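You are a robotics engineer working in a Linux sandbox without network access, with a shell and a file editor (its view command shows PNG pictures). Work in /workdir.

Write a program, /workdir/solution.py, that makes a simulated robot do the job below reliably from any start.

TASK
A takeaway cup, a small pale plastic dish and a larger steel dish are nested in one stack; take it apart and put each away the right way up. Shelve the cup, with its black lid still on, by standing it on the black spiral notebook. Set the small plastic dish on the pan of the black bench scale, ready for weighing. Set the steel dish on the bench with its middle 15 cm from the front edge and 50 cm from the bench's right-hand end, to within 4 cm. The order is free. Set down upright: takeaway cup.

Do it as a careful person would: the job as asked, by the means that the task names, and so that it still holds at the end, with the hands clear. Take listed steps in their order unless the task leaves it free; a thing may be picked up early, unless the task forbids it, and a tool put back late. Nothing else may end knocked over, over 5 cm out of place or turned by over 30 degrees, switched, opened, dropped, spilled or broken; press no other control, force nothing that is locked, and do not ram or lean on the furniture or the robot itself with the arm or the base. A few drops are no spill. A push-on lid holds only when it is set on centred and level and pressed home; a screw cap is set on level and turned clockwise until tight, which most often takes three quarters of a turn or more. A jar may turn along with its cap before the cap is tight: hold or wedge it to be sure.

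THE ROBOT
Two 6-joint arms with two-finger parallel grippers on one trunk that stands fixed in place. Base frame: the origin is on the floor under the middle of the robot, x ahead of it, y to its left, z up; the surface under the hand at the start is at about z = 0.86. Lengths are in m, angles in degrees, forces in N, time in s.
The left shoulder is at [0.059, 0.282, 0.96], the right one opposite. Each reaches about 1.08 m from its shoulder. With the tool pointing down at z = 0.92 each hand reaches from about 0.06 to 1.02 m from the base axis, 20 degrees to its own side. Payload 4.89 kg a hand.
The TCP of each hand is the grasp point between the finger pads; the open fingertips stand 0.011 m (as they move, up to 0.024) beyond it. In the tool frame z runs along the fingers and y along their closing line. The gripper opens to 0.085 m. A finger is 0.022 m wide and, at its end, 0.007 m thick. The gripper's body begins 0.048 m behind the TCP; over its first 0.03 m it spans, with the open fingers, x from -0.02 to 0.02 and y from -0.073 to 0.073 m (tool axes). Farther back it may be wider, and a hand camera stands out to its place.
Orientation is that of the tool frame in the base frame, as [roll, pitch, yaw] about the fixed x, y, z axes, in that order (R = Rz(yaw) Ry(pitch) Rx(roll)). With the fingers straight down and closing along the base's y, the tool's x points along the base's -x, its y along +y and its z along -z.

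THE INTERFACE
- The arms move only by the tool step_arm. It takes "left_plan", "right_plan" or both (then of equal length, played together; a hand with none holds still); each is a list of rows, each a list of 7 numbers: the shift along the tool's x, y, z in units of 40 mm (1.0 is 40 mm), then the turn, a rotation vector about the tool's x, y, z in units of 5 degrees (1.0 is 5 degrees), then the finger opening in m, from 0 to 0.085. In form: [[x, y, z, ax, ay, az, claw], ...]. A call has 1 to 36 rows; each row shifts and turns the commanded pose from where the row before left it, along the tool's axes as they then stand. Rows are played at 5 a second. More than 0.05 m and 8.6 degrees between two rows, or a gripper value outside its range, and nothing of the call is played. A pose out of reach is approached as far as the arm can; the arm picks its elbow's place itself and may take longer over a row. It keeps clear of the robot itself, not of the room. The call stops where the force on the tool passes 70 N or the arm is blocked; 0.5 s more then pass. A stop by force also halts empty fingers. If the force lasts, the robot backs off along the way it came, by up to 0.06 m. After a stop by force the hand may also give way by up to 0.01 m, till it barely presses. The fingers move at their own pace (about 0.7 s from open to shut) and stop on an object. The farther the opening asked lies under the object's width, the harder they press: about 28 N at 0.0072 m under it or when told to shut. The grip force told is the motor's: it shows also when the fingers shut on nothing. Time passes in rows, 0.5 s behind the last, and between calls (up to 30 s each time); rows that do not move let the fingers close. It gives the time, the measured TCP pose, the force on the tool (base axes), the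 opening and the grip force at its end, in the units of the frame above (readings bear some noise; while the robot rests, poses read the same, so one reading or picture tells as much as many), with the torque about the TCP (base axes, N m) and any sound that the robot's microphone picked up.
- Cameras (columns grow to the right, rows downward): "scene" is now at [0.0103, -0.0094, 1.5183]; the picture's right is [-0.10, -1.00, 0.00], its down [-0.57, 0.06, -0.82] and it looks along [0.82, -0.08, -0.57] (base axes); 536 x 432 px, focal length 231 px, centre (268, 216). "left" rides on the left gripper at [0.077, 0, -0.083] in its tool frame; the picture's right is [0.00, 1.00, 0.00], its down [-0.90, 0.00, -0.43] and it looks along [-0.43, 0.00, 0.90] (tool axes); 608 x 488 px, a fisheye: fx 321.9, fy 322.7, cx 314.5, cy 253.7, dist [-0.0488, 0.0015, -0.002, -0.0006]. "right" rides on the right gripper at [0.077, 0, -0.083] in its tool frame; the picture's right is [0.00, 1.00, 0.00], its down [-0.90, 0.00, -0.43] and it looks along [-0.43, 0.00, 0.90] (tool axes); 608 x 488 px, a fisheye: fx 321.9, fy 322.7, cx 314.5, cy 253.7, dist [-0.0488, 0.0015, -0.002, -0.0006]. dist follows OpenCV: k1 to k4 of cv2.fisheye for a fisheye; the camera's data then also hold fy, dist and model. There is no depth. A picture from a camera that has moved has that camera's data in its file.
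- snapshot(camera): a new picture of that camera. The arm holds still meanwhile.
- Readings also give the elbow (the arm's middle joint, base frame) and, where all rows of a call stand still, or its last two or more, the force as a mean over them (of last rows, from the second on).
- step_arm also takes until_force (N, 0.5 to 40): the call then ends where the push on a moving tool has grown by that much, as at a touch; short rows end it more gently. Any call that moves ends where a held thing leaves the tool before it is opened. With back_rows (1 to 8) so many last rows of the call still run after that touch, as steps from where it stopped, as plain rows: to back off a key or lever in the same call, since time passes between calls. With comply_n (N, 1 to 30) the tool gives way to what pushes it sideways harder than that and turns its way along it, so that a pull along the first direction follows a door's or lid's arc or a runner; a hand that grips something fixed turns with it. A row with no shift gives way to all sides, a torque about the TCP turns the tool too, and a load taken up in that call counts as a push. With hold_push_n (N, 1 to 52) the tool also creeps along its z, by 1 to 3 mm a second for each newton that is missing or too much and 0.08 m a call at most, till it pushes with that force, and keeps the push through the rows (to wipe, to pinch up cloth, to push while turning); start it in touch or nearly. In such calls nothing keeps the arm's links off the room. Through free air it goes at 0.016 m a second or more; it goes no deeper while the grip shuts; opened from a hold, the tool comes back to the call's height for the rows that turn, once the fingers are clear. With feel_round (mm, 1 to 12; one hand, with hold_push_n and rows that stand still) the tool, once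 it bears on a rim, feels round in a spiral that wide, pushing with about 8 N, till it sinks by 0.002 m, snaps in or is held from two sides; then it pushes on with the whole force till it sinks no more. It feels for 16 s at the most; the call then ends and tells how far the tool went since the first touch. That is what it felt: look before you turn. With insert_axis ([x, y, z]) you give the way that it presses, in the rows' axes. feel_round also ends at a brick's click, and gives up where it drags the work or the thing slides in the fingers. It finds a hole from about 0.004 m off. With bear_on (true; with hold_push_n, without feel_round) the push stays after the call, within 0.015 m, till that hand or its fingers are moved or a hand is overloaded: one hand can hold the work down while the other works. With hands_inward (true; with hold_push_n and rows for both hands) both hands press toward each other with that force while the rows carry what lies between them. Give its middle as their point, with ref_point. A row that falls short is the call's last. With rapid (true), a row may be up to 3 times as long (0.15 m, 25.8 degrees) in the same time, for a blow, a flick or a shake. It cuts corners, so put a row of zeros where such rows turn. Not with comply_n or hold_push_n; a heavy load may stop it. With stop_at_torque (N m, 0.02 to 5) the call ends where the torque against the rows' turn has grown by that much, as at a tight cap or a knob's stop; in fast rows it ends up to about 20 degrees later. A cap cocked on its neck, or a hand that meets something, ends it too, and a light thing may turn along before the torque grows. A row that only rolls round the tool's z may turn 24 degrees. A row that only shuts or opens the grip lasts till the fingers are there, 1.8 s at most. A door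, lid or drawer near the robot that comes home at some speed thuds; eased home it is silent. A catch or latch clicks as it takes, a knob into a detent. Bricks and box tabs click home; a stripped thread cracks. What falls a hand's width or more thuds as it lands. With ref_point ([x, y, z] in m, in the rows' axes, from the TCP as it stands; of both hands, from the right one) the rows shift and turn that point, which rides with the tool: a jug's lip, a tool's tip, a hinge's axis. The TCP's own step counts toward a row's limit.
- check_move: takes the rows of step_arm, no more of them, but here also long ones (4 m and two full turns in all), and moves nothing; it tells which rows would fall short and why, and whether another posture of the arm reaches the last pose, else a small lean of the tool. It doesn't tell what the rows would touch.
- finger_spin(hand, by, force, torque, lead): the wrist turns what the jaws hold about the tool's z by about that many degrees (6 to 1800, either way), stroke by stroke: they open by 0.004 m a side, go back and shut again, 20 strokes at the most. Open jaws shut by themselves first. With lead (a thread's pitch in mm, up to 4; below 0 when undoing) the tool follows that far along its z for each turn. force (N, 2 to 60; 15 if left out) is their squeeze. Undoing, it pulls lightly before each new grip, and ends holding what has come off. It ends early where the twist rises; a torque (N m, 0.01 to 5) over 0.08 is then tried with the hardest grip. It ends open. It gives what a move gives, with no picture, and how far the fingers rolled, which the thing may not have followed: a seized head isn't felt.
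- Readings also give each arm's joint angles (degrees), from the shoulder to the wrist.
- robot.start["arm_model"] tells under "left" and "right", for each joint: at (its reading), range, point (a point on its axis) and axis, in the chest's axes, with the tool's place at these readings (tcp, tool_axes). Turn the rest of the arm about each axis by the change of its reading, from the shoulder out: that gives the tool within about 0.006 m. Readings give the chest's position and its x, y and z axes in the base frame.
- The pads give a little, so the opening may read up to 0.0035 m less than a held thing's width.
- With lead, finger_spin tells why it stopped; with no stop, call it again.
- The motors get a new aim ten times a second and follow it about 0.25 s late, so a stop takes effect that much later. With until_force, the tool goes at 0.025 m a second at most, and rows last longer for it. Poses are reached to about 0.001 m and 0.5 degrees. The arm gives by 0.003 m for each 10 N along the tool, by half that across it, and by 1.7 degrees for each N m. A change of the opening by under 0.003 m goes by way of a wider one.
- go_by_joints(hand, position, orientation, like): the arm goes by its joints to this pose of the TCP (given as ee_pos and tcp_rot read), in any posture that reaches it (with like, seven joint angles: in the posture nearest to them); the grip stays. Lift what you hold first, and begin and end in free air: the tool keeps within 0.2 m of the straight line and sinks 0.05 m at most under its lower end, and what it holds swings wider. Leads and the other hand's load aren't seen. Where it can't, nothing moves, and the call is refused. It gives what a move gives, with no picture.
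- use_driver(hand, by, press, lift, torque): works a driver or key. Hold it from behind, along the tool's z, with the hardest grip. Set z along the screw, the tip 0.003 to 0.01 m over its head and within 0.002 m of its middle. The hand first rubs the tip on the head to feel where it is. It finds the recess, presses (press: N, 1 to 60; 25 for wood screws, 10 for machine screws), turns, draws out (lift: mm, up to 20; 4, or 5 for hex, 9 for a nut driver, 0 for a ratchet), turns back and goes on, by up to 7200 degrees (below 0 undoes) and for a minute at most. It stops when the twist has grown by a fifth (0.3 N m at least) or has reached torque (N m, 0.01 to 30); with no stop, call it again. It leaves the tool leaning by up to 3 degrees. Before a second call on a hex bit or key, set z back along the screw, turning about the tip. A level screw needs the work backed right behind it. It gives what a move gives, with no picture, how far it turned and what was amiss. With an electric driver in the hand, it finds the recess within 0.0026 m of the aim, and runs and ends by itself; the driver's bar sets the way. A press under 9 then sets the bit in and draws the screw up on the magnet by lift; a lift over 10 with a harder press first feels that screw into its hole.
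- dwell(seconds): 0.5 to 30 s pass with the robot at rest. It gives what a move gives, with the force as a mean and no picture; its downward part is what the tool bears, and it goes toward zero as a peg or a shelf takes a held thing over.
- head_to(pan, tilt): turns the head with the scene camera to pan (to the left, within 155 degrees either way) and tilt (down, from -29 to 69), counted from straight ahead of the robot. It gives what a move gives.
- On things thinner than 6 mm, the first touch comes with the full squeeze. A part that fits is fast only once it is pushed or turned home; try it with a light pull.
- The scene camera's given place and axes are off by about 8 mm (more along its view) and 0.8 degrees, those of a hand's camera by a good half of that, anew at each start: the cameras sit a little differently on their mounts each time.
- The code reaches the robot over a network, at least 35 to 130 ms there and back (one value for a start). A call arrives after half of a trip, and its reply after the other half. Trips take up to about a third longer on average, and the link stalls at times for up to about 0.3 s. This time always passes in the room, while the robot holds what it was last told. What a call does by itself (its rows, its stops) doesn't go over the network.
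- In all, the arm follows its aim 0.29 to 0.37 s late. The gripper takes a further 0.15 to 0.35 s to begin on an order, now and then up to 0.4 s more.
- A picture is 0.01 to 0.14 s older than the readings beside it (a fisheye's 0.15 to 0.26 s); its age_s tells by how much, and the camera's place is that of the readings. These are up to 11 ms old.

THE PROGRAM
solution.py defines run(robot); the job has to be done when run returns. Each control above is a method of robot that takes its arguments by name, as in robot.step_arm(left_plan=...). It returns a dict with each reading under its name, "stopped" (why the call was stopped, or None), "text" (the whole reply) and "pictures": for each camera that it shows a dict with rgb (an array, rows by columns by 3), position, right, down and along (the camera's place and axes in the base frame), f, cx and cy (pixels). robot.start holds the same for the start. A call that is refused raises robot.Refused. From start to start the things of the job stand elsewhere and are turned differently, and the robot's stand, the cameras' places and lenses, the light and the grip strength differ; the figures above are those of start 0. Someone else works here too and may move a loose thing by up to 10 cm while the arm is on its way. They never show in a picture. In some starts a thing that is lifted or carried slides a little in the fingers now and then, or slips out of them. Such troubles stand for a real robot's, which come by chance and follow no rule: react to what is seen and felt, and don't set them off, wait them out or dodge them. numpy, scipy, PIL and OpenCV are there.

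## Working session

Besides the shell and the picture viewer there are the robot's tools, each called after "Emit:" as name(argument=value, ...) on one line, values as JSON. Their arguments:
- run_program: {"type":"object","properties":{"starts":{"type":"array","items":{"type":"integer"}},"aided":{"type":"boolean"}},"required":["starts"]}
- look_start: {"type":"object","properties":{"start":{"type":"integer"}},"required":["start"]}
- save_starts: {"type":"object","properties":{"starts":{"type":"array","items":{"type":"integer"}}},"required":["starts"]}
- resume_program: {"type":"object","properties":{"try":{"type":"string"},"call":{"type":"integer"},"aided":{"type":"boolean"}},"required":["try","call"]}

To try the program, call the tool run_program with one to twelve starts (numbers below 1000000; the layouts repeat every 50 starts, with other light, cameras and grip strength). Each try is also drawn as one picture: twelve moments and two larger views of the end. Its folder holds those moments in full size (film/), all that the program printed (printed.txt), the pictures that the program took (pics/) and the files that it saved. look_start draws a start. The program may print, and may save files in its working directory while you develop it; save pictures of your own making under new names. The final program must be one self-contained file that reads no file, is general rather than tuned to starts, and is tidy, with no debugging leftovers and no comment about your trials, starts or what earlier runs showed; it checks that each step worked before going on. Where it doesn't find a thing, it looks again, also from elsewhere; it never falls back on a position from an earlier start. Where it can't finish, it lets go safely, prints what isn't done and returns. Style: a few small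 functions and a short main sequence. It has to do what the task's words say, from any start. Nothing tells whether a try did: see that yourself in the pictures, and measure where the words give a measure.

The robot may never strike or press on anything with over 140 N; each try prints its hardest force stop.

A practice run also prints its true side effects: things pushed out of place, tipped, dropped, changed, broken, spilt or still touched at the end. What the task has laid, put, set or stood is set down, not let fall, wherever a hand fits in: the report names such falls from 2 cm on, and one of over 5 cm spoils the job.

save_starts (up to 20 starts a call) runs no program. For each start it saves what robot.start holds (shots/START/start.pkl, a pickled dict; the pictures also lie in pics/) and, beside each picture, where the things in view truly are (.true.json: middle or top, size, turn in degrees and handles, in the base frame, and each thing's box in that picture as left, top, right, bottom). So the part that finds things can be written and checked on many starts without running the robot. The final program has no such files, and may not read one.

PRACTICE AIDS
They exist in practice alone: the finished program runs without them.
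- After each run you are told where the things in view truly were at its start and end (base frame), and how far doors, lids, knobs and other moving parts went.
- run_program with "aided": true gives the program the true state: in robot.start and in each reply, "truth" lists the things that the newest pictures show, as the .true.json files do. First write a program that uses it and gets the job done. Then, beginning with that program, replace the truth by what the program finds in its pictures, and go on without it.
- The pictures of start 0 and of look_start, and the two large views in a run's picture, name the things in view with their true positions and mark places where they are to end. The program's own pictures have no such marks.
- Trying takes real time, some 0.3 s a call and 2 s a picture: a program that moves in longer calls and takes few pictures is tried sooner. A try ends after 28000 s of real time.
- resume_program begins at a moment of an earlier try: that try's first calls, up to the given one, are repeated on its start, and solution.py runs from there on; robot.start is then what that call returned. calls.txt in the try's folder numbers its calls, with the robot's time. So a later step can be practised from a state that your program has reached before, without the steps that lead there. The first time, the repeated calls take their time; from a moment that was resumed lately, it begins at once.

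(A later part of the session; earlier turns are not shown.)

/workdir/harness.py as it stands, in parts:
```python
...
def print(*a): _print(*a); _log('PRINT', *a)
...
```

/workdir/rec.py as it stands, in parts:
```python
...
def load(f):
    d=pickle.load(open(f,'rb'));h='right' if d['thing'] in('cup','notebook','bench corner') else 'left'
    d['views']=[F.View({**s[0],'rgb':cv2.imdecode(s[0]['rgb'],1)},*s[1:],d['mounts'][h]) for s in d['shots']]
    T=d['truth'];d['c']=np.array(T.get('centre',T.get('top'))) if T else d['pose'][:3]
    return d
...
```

View /workdir/ends_sheet.png

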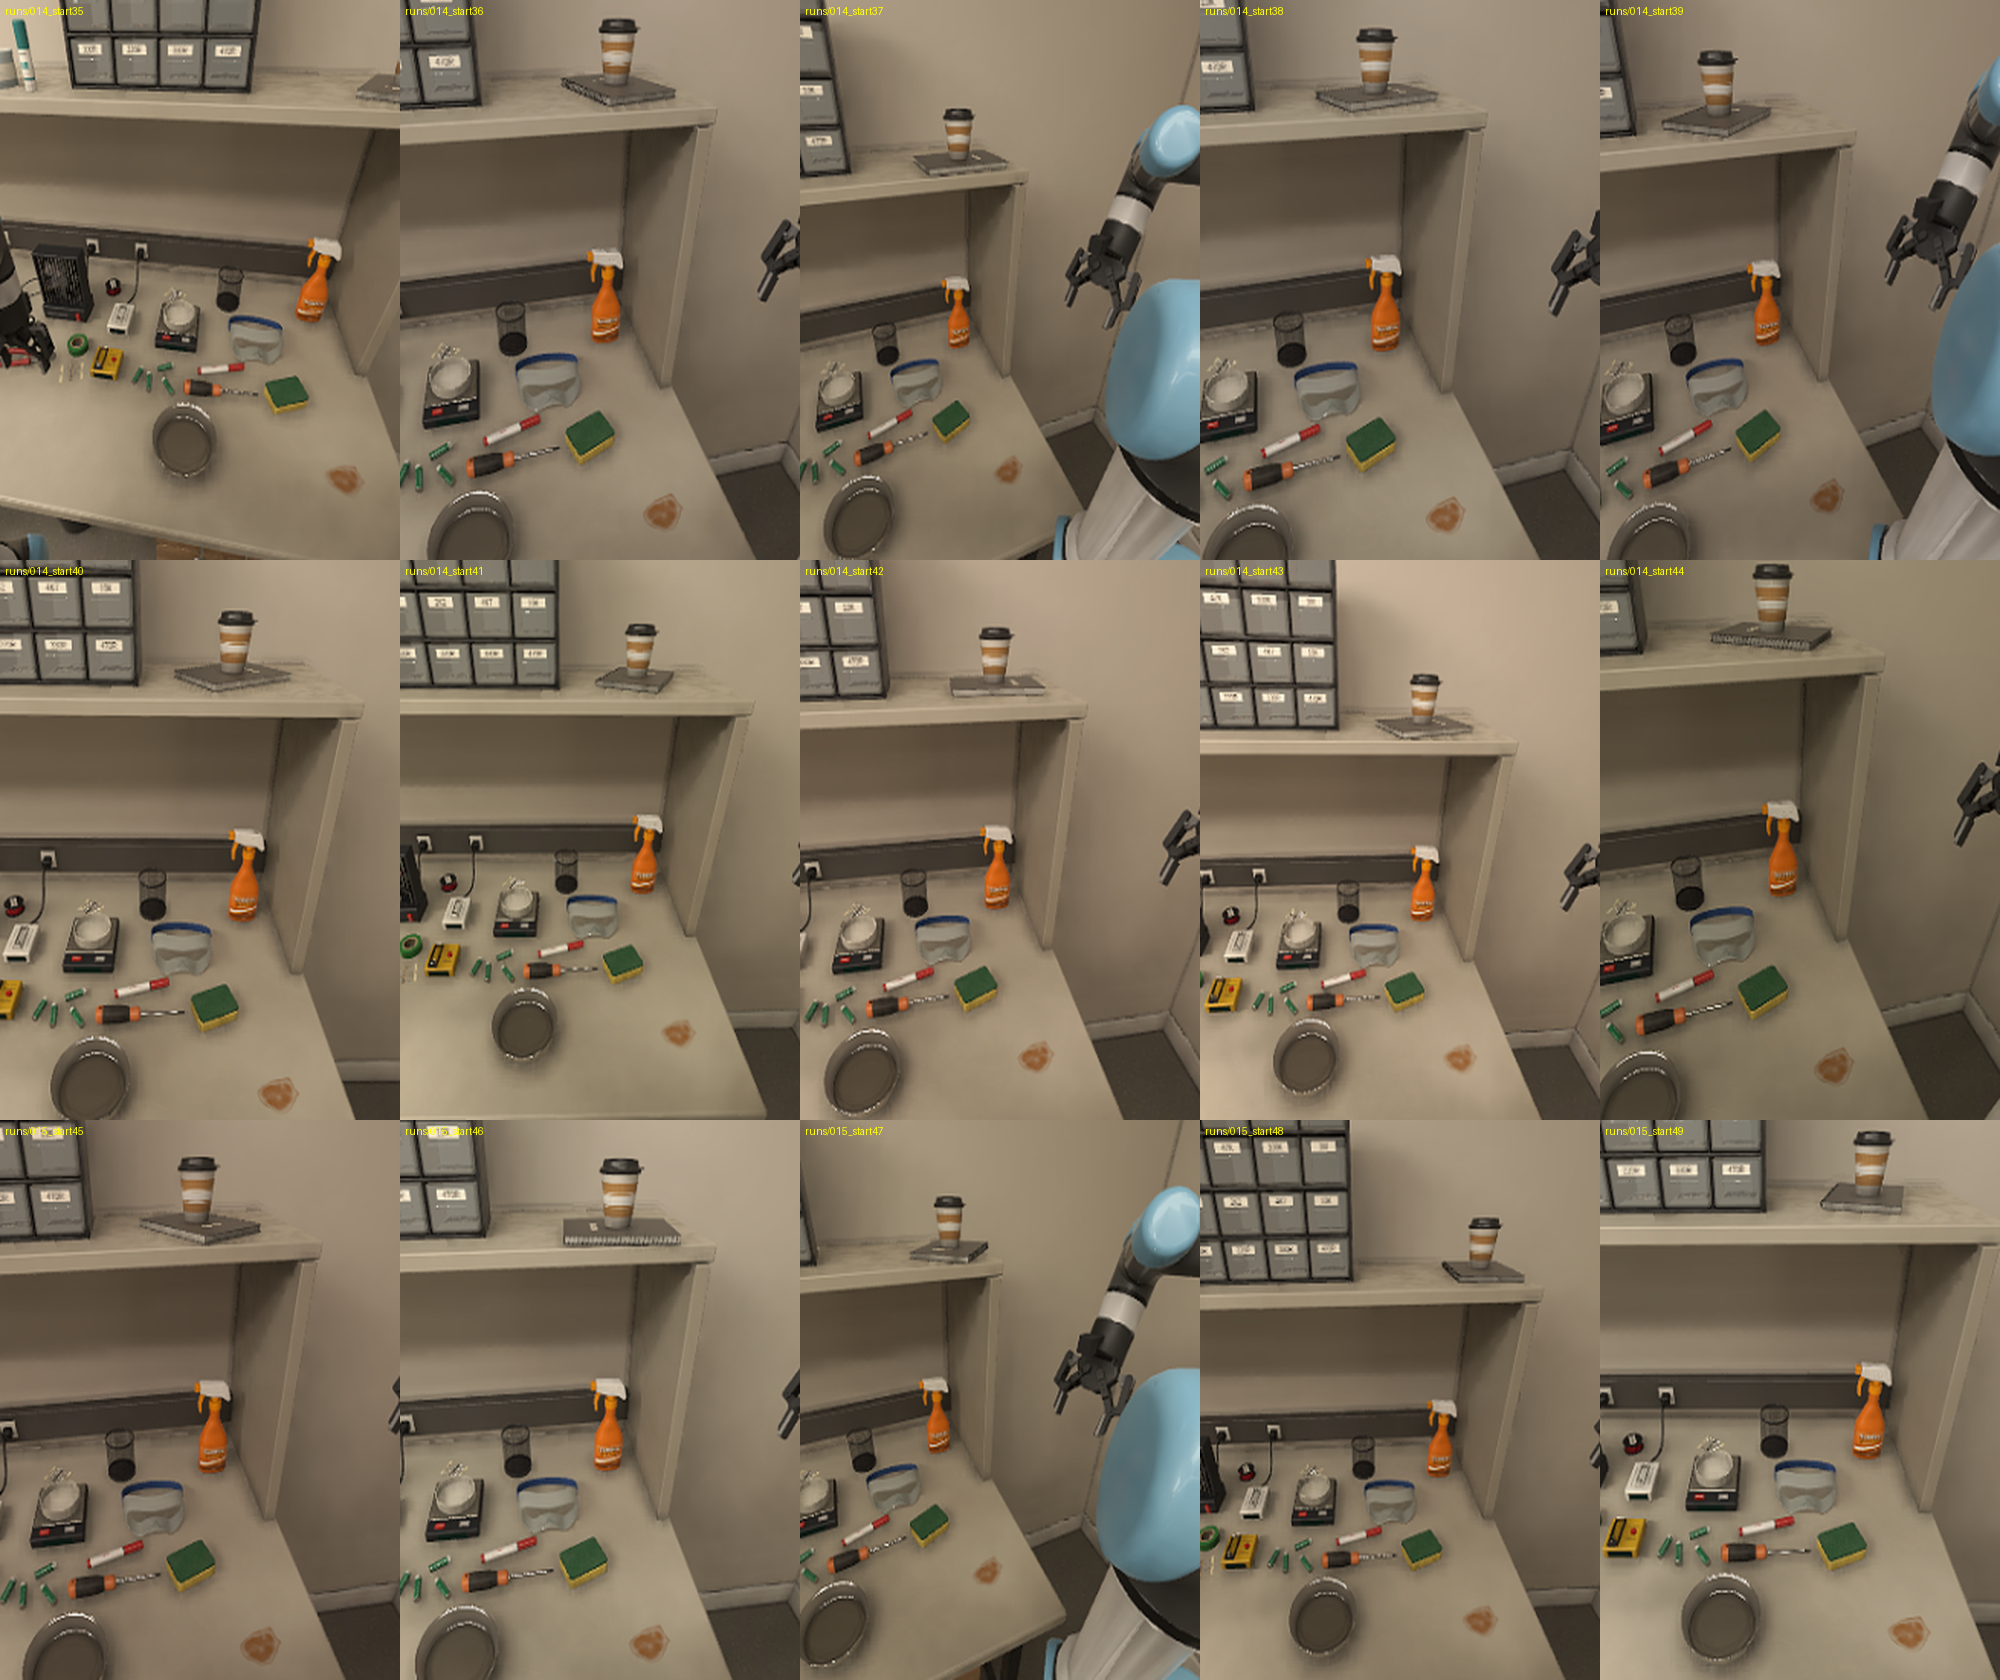

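```bash
cd /workdir && python3 - <<'E'
from PIL import Image, ImageDraw
import glob, json
sheet=Image.new('RGB',(3*640,2*488))
sheet.paste(Image.open(sorted(glob.glob('runs/014_start35/film/*'))[-1]).convert('RGB'),(0,0))
for i,n in enumerate(['104','106','110','112','114'][:0]+['110','112','114','116','119'],1):
    im=Image.open(f'runs/015_start47/pics/{n}_left.png').convert('RGB')
    ImageDraw.Draw(im).text((5,5),n,fill='yellow')
    sheet.paste(im,((i%3)*640,(i//3)*488))
for n in '099 101 104 106 110 112 114 116 119 121 123 125 138 140'.split():
    j=json.load(open(f'runs/015_start47/pics/{n}_left.json'))
    print(n,j.get('position'))
sheet.save('check_35_47.png')
E
```

```text
099 [0.7576, 0.1104, 1.0976]
101 [0.7594, 0.1716, 1.0978]
104 [0.7572, 0.1109, 1.0963]
106 [0.7592, 0.1705, 1.0982]
110 [0.4022, -0.1501, 1.0997]
112 [0.402, -0.0898, 1.0966]
114 [0.3733, -0.0046, 1.0206]
116 [0.4004, -0.151, 1.0966]
119 [0.4032, -0.0909, 1.0968]
121 [0.3711, -0.0941, 1.0981]
123 [0.3709, -0.0352, 1.0967]
125 [0.3419, 0.0522, 1.0198]
138 [0.4033, 0.0541, 1.0976]
140 [0.4036, 0.1157, 1.0973]
```

View /workdir/check_35_47.png

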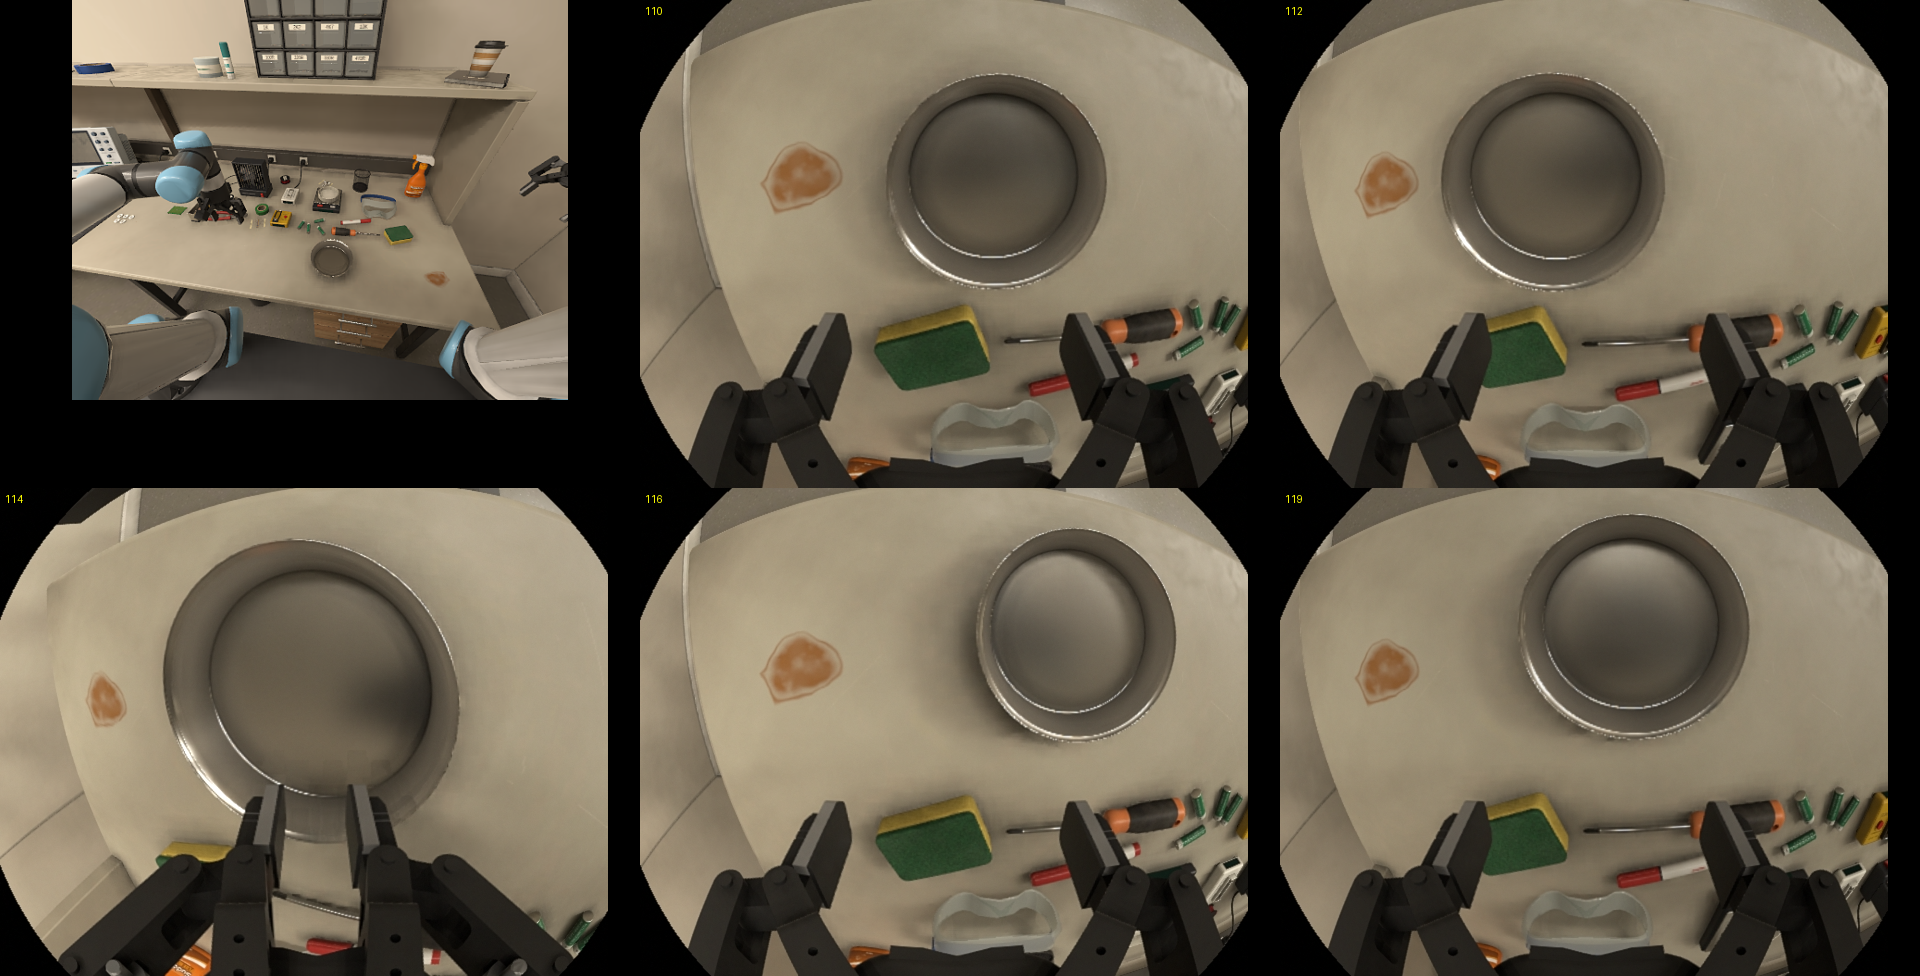

